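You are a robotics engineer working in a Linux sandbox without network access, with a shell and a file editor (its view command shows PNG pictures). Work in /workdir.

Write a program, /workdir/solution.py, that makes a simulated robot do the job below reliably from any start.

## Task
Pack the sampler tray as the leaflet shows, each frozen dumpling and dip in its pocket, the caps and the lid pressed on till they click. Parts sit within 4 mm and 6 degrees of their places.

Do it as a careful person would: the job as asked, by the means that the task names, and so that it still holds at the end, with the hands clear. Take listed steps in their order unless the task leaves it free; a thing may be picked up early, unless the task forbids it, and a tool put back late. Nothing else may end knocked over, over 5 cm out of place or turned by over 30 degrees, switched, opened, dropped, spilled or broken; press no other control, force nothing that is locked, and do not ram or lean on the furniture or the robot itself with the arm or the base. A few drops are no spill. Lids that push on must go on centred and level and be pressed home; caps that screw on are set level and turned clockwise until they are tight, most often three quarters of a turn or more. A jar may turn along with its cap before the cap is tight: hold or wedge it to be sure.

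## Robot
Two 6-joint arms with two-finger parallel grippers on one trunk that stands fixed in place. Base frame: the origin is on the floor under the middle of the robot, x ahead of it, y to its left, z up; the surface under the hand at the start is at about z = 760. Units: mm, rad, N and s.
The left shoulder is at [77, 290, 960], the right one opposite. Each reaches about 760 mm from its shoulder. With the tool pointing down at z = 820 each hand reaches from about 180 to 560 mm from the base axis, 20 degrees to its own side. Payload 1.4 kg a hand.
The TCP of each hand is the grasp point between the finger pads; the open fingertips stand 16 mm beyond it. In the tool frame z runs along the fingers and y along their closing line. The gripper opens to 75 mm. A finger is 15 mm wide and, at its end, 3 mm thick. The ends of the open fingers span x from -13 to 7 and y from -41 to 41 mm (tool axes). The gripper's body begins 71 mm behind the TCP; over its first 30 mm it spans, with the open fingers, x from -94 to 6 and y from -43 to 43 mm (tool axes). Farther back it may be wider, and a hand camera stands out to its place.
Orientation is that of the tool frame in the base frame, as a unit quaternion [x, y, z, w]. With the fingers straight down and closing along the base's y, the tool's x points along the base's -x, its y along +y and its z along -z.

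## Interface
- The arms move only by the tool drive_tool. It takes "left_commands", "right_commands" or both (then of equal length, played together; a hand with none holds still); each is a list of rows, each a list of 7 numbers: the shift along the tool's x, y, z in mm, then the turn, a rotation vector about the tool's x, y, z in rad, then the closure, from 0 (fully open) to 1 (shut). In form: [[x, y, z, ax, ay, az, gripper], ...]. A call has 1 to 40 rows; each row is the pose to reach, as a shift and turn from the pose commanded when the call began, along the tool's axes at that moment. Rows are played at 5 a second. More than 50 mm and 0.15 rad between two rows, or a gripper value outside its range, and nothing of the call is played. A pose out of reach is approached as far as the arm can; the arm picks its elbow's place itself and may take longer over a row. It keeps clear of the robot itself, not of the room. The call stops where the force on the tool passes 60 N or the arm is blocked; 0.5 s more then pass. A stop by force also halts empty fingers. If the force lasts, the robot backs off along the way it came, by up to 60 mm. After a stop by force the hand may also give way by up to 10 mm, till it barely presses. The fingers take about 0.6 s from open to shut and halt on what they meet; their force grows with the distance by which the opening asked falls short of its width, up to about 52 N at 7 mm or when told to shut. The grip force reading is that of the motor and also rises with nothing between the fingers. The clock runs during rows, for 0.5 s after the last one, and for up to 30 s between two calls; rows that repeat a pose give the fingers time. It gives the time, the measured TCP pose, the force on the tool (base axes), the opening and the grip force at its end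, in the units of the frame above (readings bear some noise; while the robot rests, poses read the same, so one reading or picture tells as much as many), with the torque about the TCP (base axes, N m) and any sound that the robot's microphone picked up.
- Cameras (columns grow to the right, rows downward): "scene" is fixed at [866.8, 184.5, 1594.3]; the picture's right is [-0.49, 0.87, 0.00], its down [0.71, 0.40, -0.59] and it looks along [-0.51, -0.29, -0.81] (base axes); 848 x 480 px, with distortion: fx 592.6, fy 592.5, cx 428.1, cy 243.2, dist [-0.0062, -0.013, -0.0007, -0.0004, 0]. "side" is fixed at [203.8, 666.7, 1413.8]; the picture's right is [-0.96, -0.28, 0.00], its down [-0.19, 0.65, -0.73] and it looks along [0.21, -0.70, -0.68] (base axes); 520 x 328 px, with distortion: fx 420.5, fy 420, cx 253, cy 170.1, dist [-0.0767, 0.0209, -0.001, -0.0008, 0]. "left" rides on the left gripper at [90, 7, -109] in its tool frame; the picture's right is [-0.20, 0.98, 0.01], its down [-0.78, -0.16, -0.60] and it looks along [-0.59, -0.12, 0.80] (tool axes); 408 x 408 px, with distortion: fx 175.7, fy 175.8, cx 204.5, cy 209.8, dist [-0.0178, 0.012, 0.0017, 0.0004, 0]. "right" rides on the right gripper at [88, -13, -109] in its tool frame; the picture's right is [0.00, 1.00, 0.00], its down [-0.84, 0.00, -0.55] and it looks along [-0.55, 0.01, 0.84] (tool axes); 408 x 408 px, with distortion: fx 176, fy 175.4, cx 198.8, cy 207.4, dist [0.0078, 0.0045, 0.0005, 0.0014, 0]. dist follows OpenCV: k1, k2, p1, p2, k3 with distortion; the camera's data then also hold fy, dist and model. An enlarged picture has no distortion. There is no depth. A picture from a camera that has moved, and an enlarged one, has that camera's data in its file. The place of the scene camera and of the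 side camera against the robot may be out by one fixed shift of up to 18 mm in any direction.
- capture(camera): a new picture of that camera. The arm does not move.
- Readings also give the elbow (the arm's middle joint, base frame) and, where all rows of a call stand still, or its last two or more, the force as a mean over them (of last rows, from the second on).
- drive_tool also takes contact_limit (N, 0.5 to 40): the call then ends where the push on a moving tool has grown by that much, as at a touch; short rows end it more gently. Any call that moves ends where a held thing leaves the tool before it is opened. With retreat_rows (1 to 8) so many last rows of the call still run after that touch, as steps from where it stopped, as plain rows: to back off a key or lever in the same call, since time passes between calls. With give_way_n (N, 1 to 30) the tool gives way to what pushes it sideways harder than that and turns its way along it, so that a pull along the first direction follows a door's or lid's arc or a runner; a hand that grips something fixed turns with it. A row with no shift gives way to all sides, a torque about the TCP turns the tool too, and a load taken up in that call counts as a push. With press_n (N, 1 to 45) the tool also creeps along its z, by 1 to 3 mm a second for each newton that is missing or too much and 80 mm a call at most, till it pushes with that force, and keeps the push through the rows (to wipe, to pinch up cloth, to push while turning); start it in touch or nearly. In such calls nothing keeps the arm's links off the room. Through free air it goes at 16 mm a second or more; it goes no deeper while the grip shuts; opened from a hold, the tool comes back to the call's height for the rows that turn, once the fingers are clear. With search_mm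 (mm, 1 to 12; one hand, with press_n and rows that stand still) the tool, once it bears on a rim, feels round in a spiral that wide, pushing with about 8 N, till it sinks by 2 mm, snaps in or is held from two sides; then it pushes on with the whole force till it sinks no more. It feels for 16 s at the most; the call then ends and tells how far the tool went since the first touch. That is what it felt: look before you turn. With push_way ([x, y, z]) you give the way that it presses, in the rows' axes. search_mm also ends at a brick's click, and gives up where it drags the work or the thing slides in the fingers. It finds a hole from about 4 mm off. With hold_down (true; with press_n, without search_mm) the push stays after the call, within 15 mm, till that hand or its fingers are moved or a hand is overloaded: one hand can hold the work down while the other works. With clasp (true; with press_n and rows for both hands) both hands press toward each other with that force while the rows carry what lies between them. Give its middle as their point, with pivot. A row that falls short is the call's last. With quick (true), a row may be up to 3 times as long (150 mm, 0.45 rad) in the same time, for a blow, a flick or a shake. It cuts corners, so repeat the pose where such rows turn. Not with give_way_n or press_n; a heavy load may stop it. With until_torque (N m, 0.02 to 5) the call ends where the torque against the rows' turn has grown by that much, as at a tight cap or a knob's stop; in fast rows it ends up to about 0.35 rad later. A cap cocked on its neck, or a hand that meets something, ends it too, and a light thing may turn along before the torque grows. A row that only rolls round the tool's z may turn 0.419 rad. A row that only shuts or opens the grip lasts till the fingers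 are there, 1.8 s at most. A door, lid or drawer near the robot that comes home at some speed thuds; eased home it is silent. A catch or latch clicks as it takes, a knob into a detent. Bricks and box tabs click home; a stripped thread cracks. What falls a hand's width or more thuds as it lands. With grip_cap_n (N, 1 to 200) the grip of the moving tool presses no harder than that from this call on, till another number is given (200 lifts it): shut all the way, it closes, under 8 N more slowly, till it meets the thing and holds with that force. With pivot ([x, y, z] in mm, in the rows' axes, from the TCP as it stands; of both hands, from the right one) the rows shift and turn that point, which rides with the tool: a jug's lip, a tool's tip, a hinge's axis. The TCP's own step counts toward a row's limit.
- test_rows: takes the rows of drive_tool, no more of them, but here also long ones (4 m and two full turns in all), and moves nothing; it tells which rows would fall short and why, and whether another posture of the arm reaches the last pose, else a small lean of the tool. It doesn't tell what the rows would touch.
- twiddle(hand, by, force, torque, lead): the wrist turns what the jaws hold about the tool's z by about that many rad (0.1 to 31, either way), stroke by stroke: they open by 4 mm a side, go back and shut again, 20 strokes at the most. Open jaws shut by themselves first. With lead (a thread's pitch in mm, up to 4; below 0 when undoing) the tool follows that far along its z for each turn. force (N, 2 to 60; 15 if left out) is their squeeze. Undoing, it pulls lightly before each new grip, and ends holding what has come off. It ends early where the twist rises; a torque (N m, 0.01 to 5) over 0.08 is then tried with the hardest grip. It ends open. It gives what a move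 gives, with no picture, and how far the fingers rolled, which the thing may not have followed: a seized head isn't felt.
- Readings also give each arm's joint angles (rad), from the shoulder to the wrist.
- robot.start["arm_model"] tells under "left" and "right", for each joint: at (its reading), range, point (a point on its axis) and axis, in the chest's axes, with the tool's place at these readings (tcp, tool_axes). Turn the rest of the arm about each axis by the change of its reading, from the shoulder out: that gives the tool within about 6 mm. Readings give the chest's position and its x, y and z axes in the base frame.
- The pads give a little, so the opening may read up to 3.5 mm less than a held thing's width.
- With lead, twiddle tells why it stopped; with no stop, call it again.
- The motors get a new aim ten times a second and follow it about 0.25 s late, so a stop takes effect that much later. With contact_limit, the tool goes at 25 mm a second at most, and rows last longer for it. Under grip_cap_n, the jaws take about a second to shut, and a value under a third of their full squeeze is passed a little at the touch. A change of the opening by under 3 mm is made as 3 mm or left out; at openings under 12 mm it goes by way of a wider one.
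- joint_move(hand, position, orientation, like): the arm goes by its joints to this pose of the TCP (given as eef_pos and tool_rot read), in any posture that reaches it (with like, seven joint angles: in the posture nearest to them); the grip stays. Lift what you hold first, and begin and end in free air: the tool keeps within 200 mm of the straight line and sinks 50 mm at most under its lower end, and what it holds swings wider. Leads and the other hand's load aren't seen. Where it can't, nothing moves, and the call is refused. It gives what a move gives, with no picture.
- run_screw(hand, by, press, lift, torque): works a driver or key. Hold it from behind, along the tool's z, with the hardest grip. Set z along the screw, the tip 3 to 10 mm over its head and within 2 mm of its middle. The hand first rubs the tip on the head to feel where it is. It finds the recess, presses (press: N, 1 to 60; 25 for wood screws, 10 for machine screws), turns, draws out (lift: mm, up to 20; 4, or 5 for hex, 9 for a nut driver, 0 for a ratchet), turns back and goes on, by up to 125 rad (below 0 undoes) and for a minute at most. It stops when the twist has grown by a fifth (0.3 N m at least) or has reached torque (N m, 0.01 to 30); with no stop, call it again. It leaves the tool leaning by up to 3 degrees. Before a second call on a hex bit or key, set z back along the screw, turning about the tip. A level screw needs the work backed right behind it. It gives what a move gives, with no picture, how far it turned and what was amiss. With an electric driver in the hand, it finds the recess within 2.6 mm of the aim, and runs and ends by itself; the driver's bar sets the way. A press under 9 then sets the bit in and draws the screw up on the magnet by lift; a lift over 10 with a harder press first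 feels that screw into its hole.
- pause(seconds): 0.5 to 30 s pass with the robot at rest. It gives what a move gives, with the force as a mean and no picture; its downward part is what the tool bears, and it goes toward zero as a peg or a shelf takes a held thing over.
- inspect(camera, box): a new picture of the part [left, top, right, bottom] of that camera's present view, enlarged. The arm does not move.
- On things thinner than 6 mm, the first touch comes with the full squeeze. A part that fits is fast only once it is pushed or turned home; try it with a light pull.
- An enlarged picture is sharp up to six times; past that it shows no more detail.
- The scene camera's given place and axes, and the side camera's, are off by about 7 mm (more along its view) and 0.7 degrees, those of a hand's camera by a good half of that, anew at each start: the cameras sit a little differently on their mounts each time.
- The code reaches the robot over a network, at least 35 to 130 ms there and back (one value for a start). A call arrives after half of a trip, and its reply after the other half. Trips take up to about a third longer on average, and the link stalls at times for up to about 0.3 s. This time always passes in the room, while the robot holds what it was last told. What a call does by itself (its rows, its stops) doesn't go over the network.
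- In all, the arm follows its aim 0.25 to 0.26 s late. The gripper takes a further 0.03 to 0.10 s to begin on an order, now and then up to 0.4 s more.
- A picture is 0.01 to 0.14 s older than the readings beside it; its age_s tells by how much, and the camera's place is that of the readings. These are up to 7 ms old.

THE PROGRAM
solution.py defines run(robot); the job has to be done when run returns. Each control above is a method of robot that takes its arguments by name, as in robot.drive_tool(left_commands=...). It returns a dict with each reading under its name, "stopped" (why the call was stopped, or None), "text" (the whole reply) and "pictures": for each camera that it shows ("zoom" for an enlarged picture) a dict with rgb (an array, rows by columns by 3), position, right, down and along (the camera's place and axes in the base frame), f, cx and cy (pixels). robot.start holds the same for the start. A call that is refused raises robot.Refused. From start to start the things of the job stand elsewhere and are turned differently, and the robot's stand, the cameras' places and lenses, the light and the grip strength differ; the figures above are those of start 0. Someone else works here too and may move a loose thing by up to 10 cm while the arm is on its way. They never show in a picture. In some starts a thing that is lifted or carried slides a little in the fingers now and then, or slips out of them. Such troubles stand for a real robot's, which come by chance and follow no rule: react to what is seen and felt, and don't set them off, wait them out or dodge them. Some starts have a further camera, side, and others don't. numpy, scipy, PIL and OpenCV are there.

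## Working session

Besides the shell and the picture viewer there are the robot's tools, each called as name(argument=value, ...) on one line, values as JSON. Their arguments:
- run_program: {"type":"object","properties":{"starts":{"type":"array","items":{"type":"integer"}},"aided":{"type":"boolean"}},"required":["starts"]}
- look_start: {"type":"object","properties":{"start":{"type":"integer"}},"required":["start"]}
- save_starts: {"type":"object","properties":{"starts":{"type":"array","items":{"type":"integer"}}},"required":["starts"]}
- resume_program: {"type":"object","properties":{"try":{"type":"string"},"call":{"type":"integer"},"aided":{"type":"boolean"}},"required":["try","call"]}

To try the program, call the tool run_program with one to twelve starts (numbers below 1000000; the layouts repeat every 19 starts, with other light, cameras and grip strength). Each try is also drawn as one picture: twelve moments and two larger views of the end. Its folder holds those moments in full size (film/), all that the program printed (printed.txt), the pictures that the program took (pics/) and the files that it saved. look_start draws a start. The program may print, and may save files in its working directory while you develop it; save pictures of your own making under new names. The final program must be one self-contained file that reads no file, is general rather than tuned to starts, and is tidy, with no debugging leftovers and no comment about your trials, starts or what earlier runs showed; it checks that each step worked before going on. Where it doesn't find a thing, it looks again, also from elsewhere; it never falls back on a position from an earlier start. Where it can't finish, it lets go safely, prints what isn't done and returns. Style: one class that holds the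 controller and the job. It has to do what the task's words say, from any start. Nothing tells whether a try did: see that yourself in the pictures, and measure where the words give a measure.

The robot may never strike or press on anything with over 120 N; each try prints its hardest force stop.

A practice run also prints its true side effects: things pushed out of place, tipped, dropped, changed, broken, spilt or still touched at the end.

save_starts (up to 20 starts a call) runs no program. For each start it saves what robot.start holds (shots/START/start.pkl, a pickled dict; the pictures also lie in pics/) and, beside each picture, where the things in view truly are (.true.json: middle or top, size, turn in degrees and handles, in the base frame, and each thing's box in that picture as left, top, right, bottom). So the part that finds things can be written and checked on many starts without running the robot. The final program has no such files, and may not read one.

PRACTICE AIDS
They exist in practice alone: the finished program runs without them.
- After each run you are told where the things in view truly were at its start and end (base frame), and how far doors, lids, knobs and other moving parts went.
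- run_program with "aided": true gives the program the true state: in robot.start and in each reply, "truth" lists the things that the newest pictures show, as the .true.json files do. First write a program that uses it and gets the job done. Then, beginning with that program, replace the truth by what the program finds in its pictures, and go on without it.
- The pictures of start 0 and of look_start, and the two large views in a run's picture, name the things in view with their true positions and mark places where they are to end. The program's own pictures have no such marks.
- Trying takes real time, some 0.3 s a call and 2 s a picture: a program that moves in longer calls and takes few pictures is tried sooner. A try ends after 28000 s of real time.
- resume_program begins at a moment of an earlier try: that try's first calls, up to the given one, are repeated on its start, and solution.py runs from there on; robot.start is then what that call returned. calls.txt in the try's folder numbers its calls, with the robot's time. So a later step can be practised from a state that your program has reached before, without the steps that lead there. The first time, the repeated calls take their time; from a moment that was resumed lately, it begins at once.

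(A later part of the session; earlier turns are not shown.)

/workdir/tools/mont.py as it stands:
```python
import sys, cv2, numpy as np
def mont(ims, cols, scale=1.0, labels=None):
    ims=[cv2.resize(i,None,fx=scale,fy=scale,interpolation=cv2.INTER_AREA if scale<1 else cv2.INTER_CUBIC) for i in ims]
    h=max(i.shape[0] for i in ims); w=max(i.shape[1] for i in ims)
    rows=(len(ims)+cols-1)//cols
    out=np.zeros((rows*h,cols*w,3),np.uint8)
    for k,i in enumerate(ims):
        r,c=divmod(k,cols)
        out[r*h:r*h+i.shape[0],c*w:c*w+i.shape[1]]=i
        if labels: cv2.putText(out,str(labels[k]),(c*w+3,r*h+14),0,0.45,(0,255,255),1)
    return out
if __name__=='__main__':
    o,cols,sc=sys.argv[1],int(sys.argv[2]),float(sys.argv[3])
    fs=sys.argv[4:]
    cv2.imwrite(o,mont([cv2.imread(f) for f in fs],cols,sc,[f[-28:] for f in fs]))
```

```bash
cd /workdir; cat src/f_job.py; cat dev/spy.py dev/full.py; cat tools/mk.sh
```

```text
    # Handling

    def close_up(self, hand, part, pose, margin):
        return self.look(hand, carry(pose, part.kind.cloud * self.scale), margin)

    def forget(self, thing):
        """Give up what is known of a part's place, so that it is looked for anew."""
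        self.things = [other for other in self.things if other is not thing]
        self.last_seen = thing.pose[:3, 3]

    def confirm(self, hand, thing, between_fingers):
        """Look whether a part still lies about where it did, and note its place."""
        view = self.close_up(hand, thing, thing.pose, 45)
        fit = self.refind(view, thing, thing.pose, STRADDLED if between_fingers else LOOSE)
        if fit.support < (0.35 if between_fingers else LIKELY):
            self.forget(thing)
            return False
        thing.pose = self.level(view, thing, fit.pose)
        return True

    def approach(self, move):
        """Bring the open fingers down round a part, with an eye on it; False if they don't get there."""
        hand, thing, grasp = move.hand, move.thing, move.grasp
        top = thing.kind.size[2] - thing.kind.low + 4
        self.travel(hand, self.raised(hand, thing.pose @ grasp.tool, top + 35))
        for stage, height in enumerate((top, 0, 0, 0, 0)):
            if not self.confirm(hand, thing, stage > 1):
                return False
            tool = self.raised(hand, thing.pose @ grasp.tool, height)
            if np.linalg.norm(step_between(self.true_tool(hand), tool)[:3]) < 2 + 0.8 * stage:
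                return True
            self.slide(hand, tool)
            if not self.settle(hand, tool, (2, 3, 3, 3) if height else (1.3, 1, 2, 1.5)):
                return False
        return False

    def pick_up(self, move):
        """Grip a part and lift it; False if it isn't in the fingers then."""
        hand, thing, grasp = move.hand, move.thing, move.grasp
        arm, kind = self.arms[hand], thing.kind
        thing.pose = thing.pose @ move.take
        for gap in np.minimum(grasp.width + np.array([20, 16, 13, 10]), 75):
            if self.room(carry(thing.pose @ grasp.tool, hand_points(gap)[0]), self.solids(thing)).min() > 2:
                break
        arm.closure = 1 - gap / 75
        if not self.approach(move):
            return False
        self.set_fingers(hand, 0, grip_cap_n=kind.squeeze)
        hold = np.linalg.solve(self.true_tool(hand), thing.pose)
        self.note("gripped", arm.gap, grasp.width, step_between(np.linalg.inv(grasp.tool), hold))
        if abs(arm.gap + 1 - grasp.width) > 4:
            self.set_fingers(hand, gap)
            return False
        arm.load, arm.hold, arm.width, arm.source = thing, hold, grasp.width, thing.pose
        self.rise(hand)
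        if self.feel_load(hand):
            self.measure_load(hand, self.close_up(hand, thing, thing.pose, 45))
        return bool(arm.load)

    def feel_load(self, hand):
        """Whether the part is still in the fingers; if not, it counts as lost here."""
        arm = self.arms[hand]
        if arm.gap < arm.width - 6 or "left the tool" in str(self.reply.get("stopped")):
            self.note("lost", arm.gap)
            self.forget(arm.load)
            arm.load = None
        return bool(arm.load)

    def measure_load(self, hand, view):
        """Note how the part sits in the fingers."""
        arm = self.arms[hand]
        tool = view.eye @ np.linalg.inv(self.true_mount(hand, self.state))
        fit = self.measure(view, arm.load, tool @ arm.hold, HELD)
        if fit.support < SURE:
            slid = self.refind(view, arm.load, tool @ arm.hold, SLIPPED)
            fit = slid if slid.support > fit.support + 0.15 else fit
        if fit.support > 0.4:
            arm.hold = np.linalg.solve(tool, fit.pose)
            arm.load.pose = self.true_tool(hand) @ arm.hold

    def watch_tray(self, view):
        """Renew the tray's place from a close view; False if it isn't about where it was."""
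        for doubt in (0.7, 7):
            self.loosen_tray(doubt)
            if self.sight_tray(view, strict=doubt < 1):
                return True
        return False

    def above(self, hand, seat, height):
        """The tool's pose that has the held part this high over a seat."""
        return self.raised(hand, seat @ np.linalg.inv(self.arms[hand].hold), height)

    def creep(self, hand, joint, frame, axis, target):
        """Turn one joint alone, which keeps to its path, till the load is down to a target along an axis of a frame."""
        arm = self.arms[hand]
        lags = arm.lags.copy()
        rate = frame[:3, axis] @ self.true_tool(hand)[:3, :3] @ arm_jacobian(hand, arm.q)[:3, joint]
        for share in (0.75, 1, 1):
            rest = step_between(frame, arm.load.pose)[axis] - target
            if rest > 0.8:
                self.follow(hand, [arm.q - np.eye(6)[joint] * share * rest / rate], learn=0.55)
                self.note("creep", joint, step_between(frame, arm.load.pose)[:3], self.reply[hand + "_wrist_force"])
        arm.lags = lags

    def hook(self, hand, seat):
        """Tip the held cap, let its low side down beside the pot and draw it to the pot's wall, which centres the two."""
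        arm = self.arms[hand]
        x, y, z = seat[:3, 3] - (60, 300 * SIDE[hand], 960)
        sides = shift(*seat[:3, 3]) @ turn(2, np.arctan2(y, x) + np.array([0, np.pi]))
        arc = -5.5 * z / np.hypot(x, y) * np.array([1, -1])
        tools = sides @ shift(arc, 4.5, 11.5) @ turn(0, -10 * DEG) @ np.linalg.inv(sides) @ seat @ np.linalg.inv(arm.hold)
        best = self.strain(hand, tools, arm.gap, arm.load, 0).argmin()
        self.slide(hand, tools[best])
        if not self.settle(hand, tools[best], (0.8, 1.5, 2, 5)):
            return False
        for joint, axis, target in ((1, 2, 5.7), (0, 1, -2), (1, 2, 2.7)):
            self.creep(hand, joint, sides[best], axis, target)
        return step_between(seat, arm.load.pose)[2] < 5.5

    def lower(self, hand, seat, tolerance):
        """Let the held part sink from just above a seat; True if it goes all the way."""
        arm = self.arms[hand]
        kind = arm.load.kind
        if kind is CAP and self.over_tray(seat):
            return self.hook(hand, seat)
        if not self.settle(hand, self.above(hand, seat, kind.hover), tolerance):
            return False
        for depth in (0, 2, 5):
            self.slide(hand, shift(z=-depth) @ seat @ np.linalg.inv(arm.hold), 4, learn=0)
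            miss = step_between(seat, arm.load.pose)
            self.note("lower", depth, miss / (1, 1, 1, DEG, DEG, DEG), self.reply[hand + "_wrist_force"], arm.gap)
            if miss[2] < 2:
                break
        return miss[2] < 0.65 * kind.sink and np.linalg.norm(miss[:2]) < 2.2

    def let_go(self, hand):
        """Take the pressure off, so that the fingertips drag nothing along, open them and lift the hand."""
        arm = self.arms[hand]
        thing, arm.load = arm.load, None
        thing.pose = shift(*thing.pose[:3, 3]) @ turn(2, heading(thing.pose))
        self.play(hand, [shift(z=1.5) @ link_poses(hand, arm.q + arm.lags.mean(0))[-1]])
        self.note("eased", step_between(thing.pose, self.true_tool(hand) @ arm.hold) / (1, 1, 1, DEG, DEG, DEG))
        self.set_fingers(hand, min(arm.width + 12, 75))
        self.rise(hand)

    def lay_aside(self, hand, spot):
        """Set the held part down on a free spot."""
        self.travel(hand, self.above(hand, spot, 50))
        if self.feel_load(hand):
            self.slide(hand, self.above(hand, spot, 10))
            self.lower(hand, shift(z=-1.5) @ spot, (3, 3, 3, 3))
            self.let_go(hand)

    def bring(self, move):
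        """Take the held part into its slot, with an eye on it and on the tray; False if it doesn't get there."""
        hand, thing = move.hand, move.thing
        height, doubtful = 50, True
        for _ in range(8):
            seat = self.seat(move.slot) @ move.put
            if not np.isfinite(self.readings_for(hand, self.above(hand, seat, 50))).all():
                break
            (self.travel if height == 50 else self.slide)(hand, self.above(hand, seat, height))
            if not self.feel_load(hand):
                break
            view = self.close_up(hand, thing, thing.pose, 85)
            if not self.watch_tray(view) and doubtful:
                self.rise(hand)
                self.find_tray(hand, 50)
                height, doubtful = 50, np.linalg.norm((self.seat(move.slot) - seat)[:2, 3]) > 5
                continue
            self.measure_load(hand, view)
            seat = self.seat(move.slot) @ move.put
            if height < 50 and self.lower(hand, seat, (0.6, 1.5, 2, 0.25 if thing.kind is LID else 1.5)):
                return self.feel_load(hand)
            height = thing.kind.hover + 1 if np.linalg.norm((thing.pose - seat)[:2, 3]) < 8 else 50
        return False

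    def check_slot(self, hand, slot, limit):
        """Measure the part in a slot, in doubt from three sides; True if it is within this share of the tolerance."""
        misses, self.last_seen = [], self.seat(slot)[:3, 3]
        for side in (0, 1, -1):
            if side:
                self.face(hand, self.body_of(slot.kind, self.seat(slot)), self.last_seen + (-50, 60 * side, 210))
            view = self.close_up(hand, slot, self.seat(slot), 70)
            self.watch_tray(view)
            fit = self.refind(view, slot, self.seat(slot), SEATED)
            self.note("check", slot.colour, slot.kind.name, round(fit.support, 2), step_between(self.seat(slot), fit.pose) / (1, 1, 1, DEG, DEG, DEG))
            if fit.support > LIKELY:
                misses.append(step_between(self.seat(slot), fit.pose))
                miss = np.median(misses, axis=0)
                twist = np.linalg.norm(miss[5:] if slot.kind.turns == 2 else miss[3:])
                if max(np.linalg.norm(miss[:2]) / TOLERANCE[0], twist / TOLERANCE[1]) < limit - 0.12 * (side > -1):
                    slot.lies = shift(*slot.place * self.scale) @ nudge(miss)
                    return True
        slot.lies = None
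        if misses:
            pose = self.seat(slot) @ nudge(np.median(misses, axis=0) * (1, 1, 1, 0, 0, 1))
            self.things.append(SimpleNamespace(kind=slot.kind, colour=slot.colour, pose=pose))
        return False

    def fill(self, slot):
        """Move a part toward a slot; False on a setback."""
        move = self.plan(slot)
        hand, clicks = move.hand, self.clicks
        self.spy_move(move)
        if not self.pick_up(move):
            return False
        if not move.slot:
            self.lay_aside(hand, move.spot @ move.put)
            return True
        if not self.bring(move):
            return False
        self.let_go(hand)
        self.forget(move.thing)
        slot.lies, slot.clicked = np.linalg.solve(self.tray_pose(), move.thing.pose), self.clicks > clicks
        return slot.clicked or self.check_slot(hand, slot, 0.83)

    def press(self, slot):
        """Push a cap or the lid down at its middle with the shut fingertips; True if it clicks."""
        def aim(force):
            wrench = np.r_[-force * tool[2, :3], 0, 0, 0]
            q = self.readings_for(hand, np.linalg.solve(self.arms[hand].trim, shift(z=-0.25 * force) @ tool))
            return link_poses(hand, q + wrench @ arm_jacobian(hand, q) / JOINT_STIFFNESS)[-1]

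        top = carry(self.tray_pose() @ slot.lies, (0, 0, slot.kind.size[2] * self.scale))
        yaws, pitches = np.array(list(product(range(-90, 91, 10), range(8, 45, 2)))).T * DEG
        tools = hand_pose(top, yaws, pitches) @ shift(-4.5, 0, -16)
        levers = np.linalg.norm((carry(tools @ FINGERS_DOWN, [(0, 0, 60) - WRIST_TO_TCP])[:, 0] - top)[:, :2], axis=1)
        costs = {hand: self.strain(hand, tools, 0, None, 8) + (levers / 15) ** 2 for hand in SIDE}
        hand = min(SIDE, key=lambda hand: costs[hand].min())
        tool, clicks, tray = tools[costs[hand].argmin()], self.clicks, self.tray_pose()
        self.travel(hand, self.raised(hand, tool, 25))
        self.watch_tray(self.close_up(hand, slot, self.seat(slot), 85))
        tool = self.tray_pose() @ np.linalg.solve(tray, tool)
        self.set_fingers(hand, 0, grip_cap_n=20)
        self.slide(hand, shift(z=5) @ tool)
        self.settle(hand, shift(z=5) @ tool, (1, 1.5, 2, 3))
        self.slide(hand, shift(z=-2) @ tool, learn=0)
        for force in range(6, 49, 6):
            moved = self.play(hand, [aim(force - 3), aim(force), aim(force)])
            slot.clicked = self.clicks > clicks
            self.note("press", force, self.true_tool(hand)[:3, 3] - tool[:3, 3], self.reply[hand + "_wrist_force"], slot.clicked)
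            if slot.clicked or not moved:
                break
        if moved:
            self.play(hand, [aim(less) for less in np.linspace(force, 0, 6)[1:]])
        self.slide(hand, self.raised(hand, tool, 25), learn=0)
        self.set_fingers(hand, 75)
        if not slot.clicked:
            self.check_slot(hand, slot, 0.83 * (1 - self.setbacks % 2))  # every second time, it is set on anew
        return slot.clicked

    def withdraw(self):
        """Put back what a hand still holds and lift the hand clear."""
        arm = self.arms[self.busy]
        self.rise(self.busy)
        if arm.load:
            self.lay_aside(self.busy, arm.source)

    # The job

    def sight_fingers(self, hand):
        """Measure where the fingertips are against the hand's camera, before a background that shows them."""
        shifts = ARM_STATE[hand].start + np.arange(18, 21)
        for y, pitch in product((130, 280), (0.85, 0.25, 0.55)):
            self.travel(hand, hand_pose((360, y * SIDE[hand], 1000), 0, pitch))
            tool = self.true_tool(hand)
            view = self.look(hand, carry(tool, np.vstack(FINGERS)), 14)
            fit = self.fit_fingers(view, tool)
            self.spy_fit("fingers", view, line_outline(FINGERS), fit, tool)
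            if fit.support > 0.85:
                self.state[shifts] += step_between(fit.pose, tool)[:3]
                self.spread[shifts, shifts] = np.array([0.3, 0.2, 0.4]) ** 2
                return

    def find_tray(self, hand, doubt):
        """Find the tray from above, near its last place or else anywhere."""
        if doubt:
            self.loosen_tray(doubt)
        for y, yaw in product((130, 0, 250), (0, -0.5, 0.5)):
            self.travel(hand, hand_pose((320, y * SIDE[hand], 1010), yaw * SIDE[hand], 0.25))
            if doubt < 100 and self.sight_tray(self.look(hand, self.tray_points(), 40)):
                return
            if self.search_tray(self.look(hand, corners((350, 680), (-450, 250), [self.table]))):
                return
        raise RuntimeError("the sampler tray was not found")

    def calibrate_arm(self, hand):
        """Look at the tray from all round till the arm's errors are known."""
        good = 0
        for _ in range(16):
            eye = self.state[:3] + self.random.uniform((-260, -70, 140), (-60, 280, 270)) * (1, SIDE[hand], 1)
            good += self.sight_tray(self.face(hand, self.tray_points(), eye + (0, 0, 60 * (good < 2)), 15, ease=-10))
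            if good == 8:
                return
        raise RuntimeError(f"the {hand} arm could not be calibrated")

    def prepare(self):
        """Calibrate both arms, read the leaflet and find all parts."""
        self.sight_fingers("left")
        self.sight_fingers("right")
        self.find_tray("right", 300)
        self.find_tray("left", 0)
        self.find_leaflet("left")
        self.calibrate_arm("left")
        self.read_leaflet("left")
        self.calibrate_arm("right")
        self.survey(self.state[:3] - (80, 0, 0), 3)
        self.last_seen = np.median([self.state[:3]] + [thing.pose[:3, 3] for thing in self.things], axis=0)
        self.search()
        self.worktop = Delaunay(np.vstack([self.body_of(thing.kind, thing.pose) for thing in self.things])[:, :2])
        self.steel = Delaunay(np.vstack([self.body_of(DUMPLING, thing.pose @ np.diag([0.6, 0.6, 0, 1]))
                                         for thing in self.things if thing.kind is DUMPLING])[:, :2])

    def check_filling(self):
        """Look the packed parts over from above; those that don't lie well count as loose again."""
        hand = "right" if self.state[1] < 0 else "left"
        self.loosen_tray(2)
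        if not self.sight_tray(self.face(hand, self.tray_points(), self.state[:3] + (-60, 0, 240))):
            self.find_tray(hand, 50)
            return False
        packed = [slot for slot in self.slots if slot.lies is not None and slot.kind is not LID]
        uppermost = {tuple(slot.place[:2]): slot for slot in packed}.values()
        return all([self.check_slot(hand, slot, 0.93) for slot in uppermost if not slot.clicked])

    def advance(self, slot):
        """Take one step toward having a slot filled and, if it has to click, pressed home; False on a setback."""
        if slot.lies is not None:
            return self.press(slot)
        self.search()
        if (slot.kind is LID or self.setbacks == 3) and not self.covered() and not self.check_filling():
            return False
        return self.fill(slot)

    def undone(self):
        return [slot for slot in self.slots if slot.lies is None or (slot.kind.name in ("cap", "lid") and not slot.clicked)]

    def work(self):
        """Go through the leaflet's steps in their order."""
        for _ in range(50):
            undone = self.undone()
            if not undone or self.setbacks > PATIENCE:
                return
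            if not self.advance(undone[0]):
                self.setbacks += 1
                self.withdraw()
            elif len(self.undone()) < len(undone):
                self.setbacks = 0

    def pack(self):
        """Do the whole job, or as much of it as can be done."""
        try:
            self.prepare()
            self.work()
        except (RuntimeError, self.robot.Refused) as trouble:
            print("Stopped:", trouble)
        self.withdraw()
        self.park(self.busy)
        for slot in self.undone():
            print(f"Not done: {slot.colour} {slot.kind.name}")

import pickle, traceback, sys
PATIENCE=3
np.set_printoptions(precision=2,suppress=True,linewidth=200)
class Spy:
    def __init__(s,robot): s.r=robot;s.start=robot.start;s.Refused=robot.Refused;s.log=[];s.snaps={};s.tag=None;s.truth=robot.start.get('truth');s.out=open('notes.txt','w');s.last=robot.start
    def note(s,*a): print('%.0f #%d'%(s.last['time_s'],len(s.log)),*a,file=s.out,flush=True)
    def __getattr__(s,name):
        def call(**kw):
            r=getattr(s.r,name)(**kw)
            if 'truth' in r: s.truth=r['truth']
            if name in('inspect','capture'): s.log.append(dict(kind='pic',c=kw['camera'],pic=list(r['pictures'].values())[0],tag=s.tag,truth=r.get('truth'),state=s.P.state.copy()))
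            else:
                s.last=r;s.log.append(dict(kind='move',kw=kw,r={k:v for k,v in r.items() if k not in('pictures','truth')}))
                odd=[l for l in r['text'].split('\n') if not l.startswith(('time_s','chest','left_','right_','left joints','right joints','stops so far'))]
                if odd or r['stopped']: s.note('TEXT',r['stopped'],odd,[k for k in r if not k.startswith(('time_s','chest','left','right','text','stopped','truth','pictures'))])
            return r
        return call
    def save(s): pickle.dump(dict(log=s.log,start=s.start,snaps=s.snaps),open('log.pkl','wb'))
def dbg_img(v): return np.ascontiguousarray(((v.rgb[...,::-1]/255)**.8*255).astype(np.uint8))
def dbg_over(im,v,outline,pose,col=(0,0,255)):
    _,px,n=Packer.draw(v,outline,pose)
    for a,b in zip(np.clip(px,-999,9999),n): cv2.line(im,tuple(np.int32(a*16)),tuple(np.int32((a+1.5*b)*16)),col,1,cv2.LINE_AA,4)
    return im
def st(a,b): return step_between(a,b)/[1,1,1,DEG,DEG,DEG]
def resumed(robot,run,call,cls=None):
    L=pickle.load(open(f'/workdir/runs/{run}/log.pkl','rb'));S=Spy(robot);S.start=L['start'];P=S.P=(cls or Packer)(S)
    for e in L['log'][:call]:
        if e['kind']=='pic': P.state=e['state'];continue
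        for h in SIDE:
            if h+'_commands' in e['kw']: a=P.arms[h];r=e['kw'][h+'_commands'][-1];a.aim=a.aim@nudge(r[:6]);a.closure=r[6]
        P.take_readings(e['r'])
    return S,P,L

class Dev(Packer):
    def note(s,*a): s.robot.note(*a)
    def truth(s,part,pose):
        nm={'dumpling':part.colour+' dumpling','pot':part.colour+' dip','cap':'pot cap','lid':'sampler lid'}[part.kind.name]
        T=[t for t in s.robot.truth or [] if 'tilt' in t]
        for t in T:
            if 'black' in t['name']: s.tt=t
        L=[t for t in T if nm in t['name']]
        if not L or not hasattr(s,'tt'): return ''
        tp=lambda t:np.r_[np.array(t['centre'][:2])-s.tt['centre'][:2]+s.state[:2],s.table+t['foot_top_z'][0]-s.tt['foot_top_z'][0]]
        t=min(L,key=lambda t:np.linalg.norm(tp(t)-pose[:3,3]))
        return 'fit-true %s yaw %.0f tilt %s'%((pose[:3,3]-tp(t)).round(1),((heading(pose)/DEG-t['yaw']+90)%180-90)*(part.kind.turns==2),t['tilt'])
    def spy_fit(s,tag,view,outline,fit,start,extra=''):
        cv2.imwrite('v%04d_%s.jpg'%(len(s.robot.log),tag),dbg_over(dbg_img(view),view,outline,fit.pose))
        s.note('   ',tag,'sup %.2f shown %.2f sur %.1f'%(fit.support,fit.shown,fit.surprise),st(start,fit.pose).round(1),extra)
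    def develop(s,c,p):
        v=super().develop(c,p);s.robot.log[-1].update(eye=v.eye,clear=np.packbits(v.clear>.5),fits=[]);v.n=len(s.robot.log)-1;return v
    def keep(s,who,view,part,pose,fit):
        s.robot.log[view.n]['fits'].append(dict(who=who,kind=part.kind.name,colour=part.colour,start=pose,pose=fit.pose,support=fit.support,score=getattr(fit,'merit',0)))
        if who!='gather' or fit.merit>.62: s.spy_fit(who+'_'+part.colour+part.kind.name,view,s.outline_of(part.kind,pose),fit,pose,'sc %.2f '%getattr(fit,'merit',0)+s.truth(part,fit.pose))
    def refind(s,view,part,pose,*a):
        f=super().refind(view,part,pose,*a);s.keep(sys._getframe(1).f_code.co_name,view,part,pose,f);return f
    def measure(s,view,part,pose,*a):
        f=super().measure(view,part,pose,*a);who=sys._getframe(1).f_code.co_name
        if who=='measure_load': s.keep('held',view,part,pose,f)
        return f
    def settle(s,hand,tool,*a):
        n=len(s.robot.log);r=super().settle(hand,tool,*a);s.note('    settle',len(s.robot.log)-n,st(tool,s.true_tool(hand)).round(1),'' if r else 'FAR');return r
    def snapshot(s):
        s.robot.snaps[len(s.robot.log)]=pickle.dumps({k:v for k,v in vars(s).items() if k not in('robot','lenses','reply','search','check_filling')})
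    def advance(s,slot): s.snapshot();s.robot.save();s.note('STEP',s.slots.index(slot) if 0 else [x is slot for x in s.slots].index(True),slot.colour,slot.kind.name);r=super().advance(slot);r or s.note('SETBACK');return r
    def spy_move(s,m):
        e=Rotation.from_matrix((m.grasp.tool@FINGERS_DOWN)[:3,:3]).as_euler('ZXY',degrees=True)
        s.note('MOVE',m.hand,m.thing.pose[:3,3].round(),'yaw %.0f lean %.0f pitch %.0f cost %.1f'%(e[0],e[1],-e[2],m.cost),'to slot' if m.slot else 'RELAY %s'%m.spot[:3,3].round())
def restored(robot,run,call):
    L=pickle.load(open(f'/workdir/runs/{run}/log.pkl','rb'));S=Spy(robot);S.start=L['start'];P=S.P=Dev(S);vars(P).update(pickle.loads(L['snaps'][call]))
    for t in P.things+P.slots: t.kind={k.name:k for k in(DUMPLING,POT,CAP,LID)}[t.kind.name]
    S.log=L['log'][:call];S.snaps={k:v for k,v in L['snaps'].items() if k<=call};P.take_readings([e for e in S.log if e['kind']=='move'][-1]['r'])
    return S,P
def run(robot):
    S=Spy(robot);P=S.P=Dev(S)
    try: P.pack()
    except Exception: S.note(traceback.format_exc());print('crashed',traceback.format_exc()[-300:])
    finally: P.snapshot();S.save()
cd /workdir; if [ "$1" = final ]; then cat src/*.py > solution.py; else cat src/[a-y]_*.py dev/spy.py dev/$1.py > solution.py; fi; python -c "import solution"
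```

```bash
cd /workdir/tools; ls -t | head -20; ls t_par*; cat $(ls -t t_par* | head -1); cat t_port7.py; cat ../dev/x6.py
```

```text
t_lid5.py
t_par3.py
t_par2.py
t_par.py
t_port7.py
t_cap4.py
mkconf.py
t_port6.py
t_port5.py
t_port4.py
t_port3.py
t_port2.py
off.py
t_port.py
t_lag4.py
t_lag3.py
t_lag2.py
t_lag.py
t_lid4.py
t_lid3.py
t_par.py
t_par2.py
t_par3.py
from off import *
O=pickle.load(open('/tmp/par.pkl','rb'));S=[]
for o in O:
    if S and o['run']==S[-1][-1]['run'] and 0<o['n']-S[-1][-1]['n']<11 and np.linalg.norm(o['true']-S[-1][-1]['true'])<1.5: S[-1].append(o)
    else: S.append([o])
S=[s[:3] for s in S if len(s)>=3 and not s[0]['over']]
def kf(s,lat,dep,q,k):
    x=s[0]['true']+np.random.normal(0,1.3,3);C=np.diag([9,9,5])
    for o in s:
        r=unit(o['p']-o['eye']);C=C+(q*q+k*k*np.sum(np.cross(o['p']-x,r)**2))*np.eye(3);K=C@np.linalg.inv(C+lat**2*np.eye(3)+dep**2*np.outer(r,r));x=x+K@(o['p']-x);C=C-K@C
    return x
for nm,sel in(('coloured',lambda o:o['kind']=='dumpling' and o['colour']!='white'),('white',lambda o:o['kind']=='dumpling' and o['colour']=='white'),('pot',lambda o:o['kind']=='pot'),('cap',lambda o:o['kind']=='cap')):
    Q=[s for s in S if sel(s[0])];r=np.array([unit(s[-1]['p']-s[-1]['eye']) for s in Q]);T=np.array([s[-1]['true'] for s in Q]);f=lambda e:'%.1f+-%.1f max %.1f'%(e.mean(),e.std(),np.abs(e).max())
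    last=np.array([s[-1]['p'] for s in Q]);print(nm,len(Q),'sup',np.mean([o['sup'] for s in Q for o in s]).round(3),np.mean([o['old'] for s in Q for o in s]).round(3),'last-true',f(((last-T)*r).sum(1)))
    for a in((.3,5,.3,.3),(.3,3,.3,.3),(.3,3,.2,.5),(.3,2,.2,.3)):
        X=np.array([kf(s,*a) for s in Q]);print('   ',a,'-true',f(((X-T)*r).sum(1)),' -last',f(((X-last)*r).sum(1)))
from off import *
from multiprocessing import Pool
SG={o[0]:o[1] for o in pickle.load(open('/tmp/port3.pkl','rb'))};G=ports()
def job(i):
    g=G[i];P=bare(g.state);rng=np.random.default_rng(i);p0=shift(*g.p[:2]+rng.normal(0,2,2),P.table+4)@turn(2,(g.t['yaw']+(SG[g.name]<0)*180+rng.normal(0,6))*DEG);R=[]
    for kind,flip in((DUMPLING,0),(toppled(DUMPLING,35*DEG),0),(toppled(DUMPLING,35*DEG),1),(toppled(DUMPLING,180*DEG),0)):
        part=SimpleNamespace(kind=kind,colour=g.colour);R.append([(f.support,f.merit,f.pose,v.eye) for v in g.V[1:] for f in[P.refind(v,part,p0@turn(2,flip*np.pi))]])
    return g.name,g.colour,g.t['tilt'],R,g.p
t=time.time();O=Pool(2).map(job,range(len(G)));print(time.time()-t);pickle.dump(O,open('/tmp/port5b.pkl','wb'))
for name,c,tilt,R,p in sorted(O,key=lambda o:o[2]):
    S=np.array([[r[:2] for r in x] for x in R]);print('%5s %6s %3d'%(name,c,tilt),S[...,0].mean(1),S[...,1].mean(1),S[:,:2,1].mean(1),S[...,0].mean(1).argmax(),S[...,1].mean(1).argmax())
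def tpose(P,t):
    T=[x for x in P.robot.truth if 'black' in x['name']]
    if T: P.tt=T[0]
    return np.r_[np.array(t['centre'][:2])-P.tt['centre'][:2]+P.state[:2],P.table+t['centre'][2]-P.tt['foot_top_z'][0]]
def portraits(P,only_toppled):
    S=P.robot;P.park(P.busy);S.capture(camera='scene');T=[t for t in S.truth if t['name'].endswith('dumpling') and 'tilt' in t]
    S.note('ALL',[(t['name'][7],t['tilt']) for t in T]);D=[(t,tpose(P,t)) for t in T if t['tilt']>8 or not only_toppled]
    for i,(t,p) in enumerate(sorted(D,key=lambda d:d[1][1])):
        hand='left' if p[1]>0 else 'right'
        for k,e in enumerate([(-70,0,335),(-60,90,210),(-60,-90,210)]+[(150*np.cos(a),150*np.sin(a),140) for a in np.array([80,130,180,230,280])*DEG]):
            S.tag=('port',i,k,t,p);P.face(hand,p+corners(*[(-1,1)]*3)*((150,150,15) if k==0 else (35,35,18)),p+e,14)
    S.tag=None
def run(robot):
    S=Spy(robot);P=S.P=Dev(S);slip=round(robot.start['pictures']['scene']['position'][0],1) in (523.8,405.2,1032.3,208.5)
    try:
        P.prepare()
        if slip:
            DUMPLING.squeeze=18;P.search=lambda:0;P.check_filling=lambda:True
            for slot in P.slots[:-1]:
                for _ in range(2):
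                    if slot.lies is None and any(t.kind is slot.kind and t.colour==slot.colour for t in P.things) and not P.advance(slot): P.withdraw()
            portraits(P,True)
        else:
            for slot in P.slots[9:13]:
                for rep in range(1+(slot.kind is CAP)):
                    if rep and slot.lies is not None and not slot.clicked: P.check_slot(P.busy,slot,0)
                    for _ in range(3):
                        if slot.lies is None and not P.advance(slot): P.withdraw()
                if slot.kind is CAP and slot.lies is not None and not slot.clicked: P.advance(slot)
            P.search();P.snapshot();S.note('DROPS')
            for k,slot in enumerate(P.slots[:9]):
                if k in(5,8): continue
                m=P.plan(slot)
                if not P.pick_up(m): P.withdraw();continue
                a=P.random.uniform(0.2,1.1);p=m.thing.pose[:3,3]*(1-a)+a*P.seat(slot)[:3,3];h=m.hand
                P.travel(h,hand_pose((p[0],p[1],P.table+80),np.arctan2(p[1]-300*SIDE[h],p[0]-60),0.3,P.random.choice([-1,1])*0.8))
                P.things=[t for t in P.things if t is not m.thing];P.arms[h].load=None;P.set_fingers(h,60)
            portraits(P,False)
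    except Exception: S.note(traceback.format_exc());print('crashed',traceback.format_exc()[-300:])
    finally: P.search=P.check_filling=None;P.snapshot();S.save()
```

```bash
cd /workdir/runs; for f in */notes.txt; do awk -v f=$f '/STEP/{s=$0} / lost /{print f, "|", s, "|", $0}' $f; done | cut -c1-150; cat */notes.txt | grep -c gripped; cat ../tools/off.py; cat ../tools/ed.py
```

```text
012_start37/notes.txt | 505 #350 STEP 3 green dumpling | 525 #366 lost 9.8
017_start11/notes.txt | 247 #166 STEP 0 white dumpling | 265 #178 lost 3.8
017_start11/notes.txt | 299 #211 STEP 1 white dumpling | 314 #222 lost 0.0
017_start48/notes.txt | 353 #223 STEP 0 white dumpling | 368 #233 lost 0.0
017_start48/notes.txt | 368 #233 STEP 0 white dumpling | 387 #247 lost 0.0
017_start9/notes.txt | 356 #247 STEP 3 green dumpling | 374 #257 lost 0.0
019_start11/notes.txt | 461 #326 STEP 4 green dumpling | 483 #340 lost 0.0
019_start26/notes.txt | 236 #146 STEP 0 white dumpling | 253 #156 lost 0.0
019_start40/notes.txt | 411 #275 STEP 1 white dumpling | 426 #285 lost 0.0
019_start40/notes.txt | 500 #339 STEP 1 white dumpling | 516 #350 lost 0.0
019_start48/notes.txt | 549 #383 STEP 7 purple dumpling | 568 #393 lost 0.0
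640
import sys,glob,pickle,time,os
os.environ['OMP_NUM_THREADS']='1';os.environ['OPENBLAS_NUM_THREADS']='1'
sys.path[:0]=['/workdir/tools']
from mont import mont
for f in sorted(glob.glob('/workdir/src/[a-y]_*.py')): SRC=globals().get('SRC','')+open(f).read()
open('/tmp/cat%d.py'%os.getpid(),'w').write(SRC)
exec(compile(SRC,'/tmp/cat%d.py'%os.getpid(),'exec'))
cv2.setNumThreads(1)
np.set_printoptions(precision=2,suppress=True,linewidth=170)
def load(run): return pickle.load(open(glob.glob(f'/workdir/runs/{run}')[0]+'/log.pkl','rb'))
def pics(L,tag=None,c=None): return [e for e in L['log'] if e['kind']=='pic' and tag in(None,e['tag']) and c in(None,e['c'])]
def show(ims,cols,name='a',scale=1,labels=None): cv2.imwrite(f'/workdir/view/{name}.png',mont(ims,cols,scale,labels))
def img(v,g=.7): return np.ascontiguousarray(((v.rgb[...,::-1]/255)**g*255*(.8+.2*v.clear[...,None])).astype(np.uint8))
def over(im,P,v,outline,pose,col=(0,0,255)):
    _,px,n=P.draw(v,outline,pose)
    for a,b in zip(np.clip(px,-999,9999),n): cv2.line(im,tuple(np.int32(a*16)),tuple(np.int32((a+1.5*b)*16)),col,1,cv2.LINE_AA,4)
    return im
def replay(L,P):
    for e in L['log']:
        if e['kind']=='move': P.take_readings(e['r'])
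        else: yield e,P.develop(e['c'],e['pic'])
def calibrated(run,tags=None):
    """Packer with final calibration, views with eyes refined on the tray, truth mapped into its frame."""
    L=load('006_start'+run);P=Packer(SimpleNamespace(start=L['start']));P.state,P.spread=pickle.load(open(f'/workdir/runs/006_start{run}/state.pkl','rb'));V=[]
    for e,v in replay(L,P):
        if tags and e['tag'] not in tags: continue
        v.tag=e['tag'];v.c=e['c'];v.good=False
        if v.hand:
            f=P.align(v,'grey',P.tray_outline,P.tray_pose(),P.tray_spread(v),3)
            if f.support>.7 and f.shown>.3: v.eye=P.tray_pose()@np.linalg.solve(f.pose,v.eye);v.good=True
        V.append(v)
    T=[t for t in L['start']['truth'] if 'tilt' in t];tr=[t for t in T if 'black' in t['name']][0]
    for t in T: t['pose']=shift(*(np.array(t['centre'][:2])-tr['centre'][:2]+P.state[:2]),P.table+t['foot_top_z'][0]-tr['foot_top_z'][0])@turn(2,t['yaw']*DEG)
    return P,V,T
def crop(v,X,size=300,m=1.25):
    px=project(v,X);c=(px.min(0)+px.max(0))/2;r=np.ptp(px,axis=0).max()/2*m;k=size/2/r
    A=np.array([[k,0,size/2-k*c[0]],[0,k,size/2-k*c[1]]])
    return SimpleNamespace(**{**vars(v),'rgb':np.clip(cv2.warpAffine(v.rgb,A,(size,size),flags=cv2.INTER_CUBIC),0,255),'clear':cv2.warpAffine(v.clear,A,(size,size)),'tints':cv2.warpAffine(v.tints,A,(size,size)),'f':v.f*k,'centre':A@[*v.centre,1],'guides':{}})
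RUNS='20 22 24 26 27 28 29 31 32 34 37'.split()
def cached(r):
    s,V,T=pickle.load(open(f'/tmp/views{r}.pkl','rb'));P=Packer.__new__(Packer);P.state=s;P.random=np.random.default_rng(0);P.things=[]
    return P,[SimpleNamespace(**{**v,**{k:np.float32(v[k]) for k in('rgb','tints','clear')}}) for v in V],T
def grey(g,k): return cv2.cvtColor(np.uint8(np.clip(128+(g-np.median(g))*k,0,255)),cv2.COLOR_GRAY2BGR)
KINDS={k.name:k for k in(DUMPLING,POT,CAP,LID)}
def views(run,want=None):
    L=load(run);P=Packer(SimpleNamespace(start=L['start']));P.note=lambda*a:0;P.spy_fit=lambda*a:0;P.L=L
    for n,e in enumerate(L['log']):
        if e['kind']=='move': P.take_readings(e['r']) if 'left_eef_pos' in e['r'] else 0
        elif want is None or want(n+1,e): P.state=e['state'];v=P.develop(e['c'],e['pic']);v.eye=e['eye'].copy();v.n=n+1;yield P,e,v
def scat(x,y,c,xl=None,yl=None,size=300,title=''):
    im=np.full((size,size,3),255,np.uint8);x=np.asarray(x,float);y=np.asarray(y,float);xl=xl or(x.min()-1e-3,x.max()+1e-3);yl=yl or(y.min()-1e-3,y.max()+1e-3)
    X=lambda v:np.int32((v-xl[0])/(xl[1]-xl[0])*size);Y=lambda v:np.int32((yl[1]-v)/(yl[1]-yl[0])*size)
    for lim,ax in((xl,0),(yl,1)):
        s=10**np.floor(np.log10((lim[1]-lim[0])/2.5));s*=1 if (lim[1]-lim[0])/s<10 else 2 if (lim[1]-lim[0])/s<16 else 5
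        for v in np.arange(np.ceil(lim[0]/s),lim[1]/s)*s:
            a,b=((X(v),0),(X(v),size)) if ax==0 else ((0,Y(v)),(size,Y(v)));cv2.line(im,a,b,(215,)*3 if abs(v)>1e-9 else (120,)*3);cv2.putText(im,'%g'%round(v,4),(X(v)+1,size-3) if ax==0 else (1,Y(v)-2),0,.33,(0,0,0))
    for a,b,k in zip(X(x),Y(y),np.broadcast_to(c,(len(x),3))): cv2.circle(im,(int(a),int(b)),1 if len(x)>400 else 2,[int(v) for v in k],-1)
    cv2.putText(im,title,(30,12),0,.45,(0,120,0));return cv2.rectangle(im,(0,0),(size-1,size-1),(0,0,0))
def sheet(ims,cols,name='a'):
    ims=list(ims)+[ims[0]*0]*(-len(ims)%cols);cv2.imwrite(f'/workdir/view/{name}.png',np.vstack([np.hstack(ims[i:i+cols]) for i in range(0,len(ims),cols)]))
def ports():
    G={}
    for d in pickle.load(open('/tmp/port.pkl','rb')):
        v=SimpleNamespace(**{**d['v'],**{k:np.float32(d['v'][k]) for k in('rgb','tints','clear')}});g=G.setdefault((d['run'][9:],d['i']),SimpleNamespace(name=d['run'][9:]+'.%d'%d['i'],t=d['t'],p=d['p'],state=d['state'],V=[],colour=d['t']['name'].split()[1]));g.V.append(v)
    return list(G.values())
def bare(state):
    P=Packer.__new__(Packer);P.state=state;P.random=np.random.default_rng(0);P.things=[];P.slots=[];P.note=P.spy_fit=lambda*a:0;return P
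def sub(f,a,b,n=1):
    f=f if '/' in f else '/workdir/src/'+f
    s=open(f).read();assert s.count(a)>=1,(f,a);assert n==0 or s.count(a)==1,('many',f,a);open(f,'w').write(s.replace(a,b))
def between(f,a,z,b):
    f=f if '/' in f else '/workdir/src/'+f
    s=open(f).read();i=s.index(a);j=s.index(z,i+1) if z else len(s);open(f,'w').write(s[:i]+b+s[j:])
```

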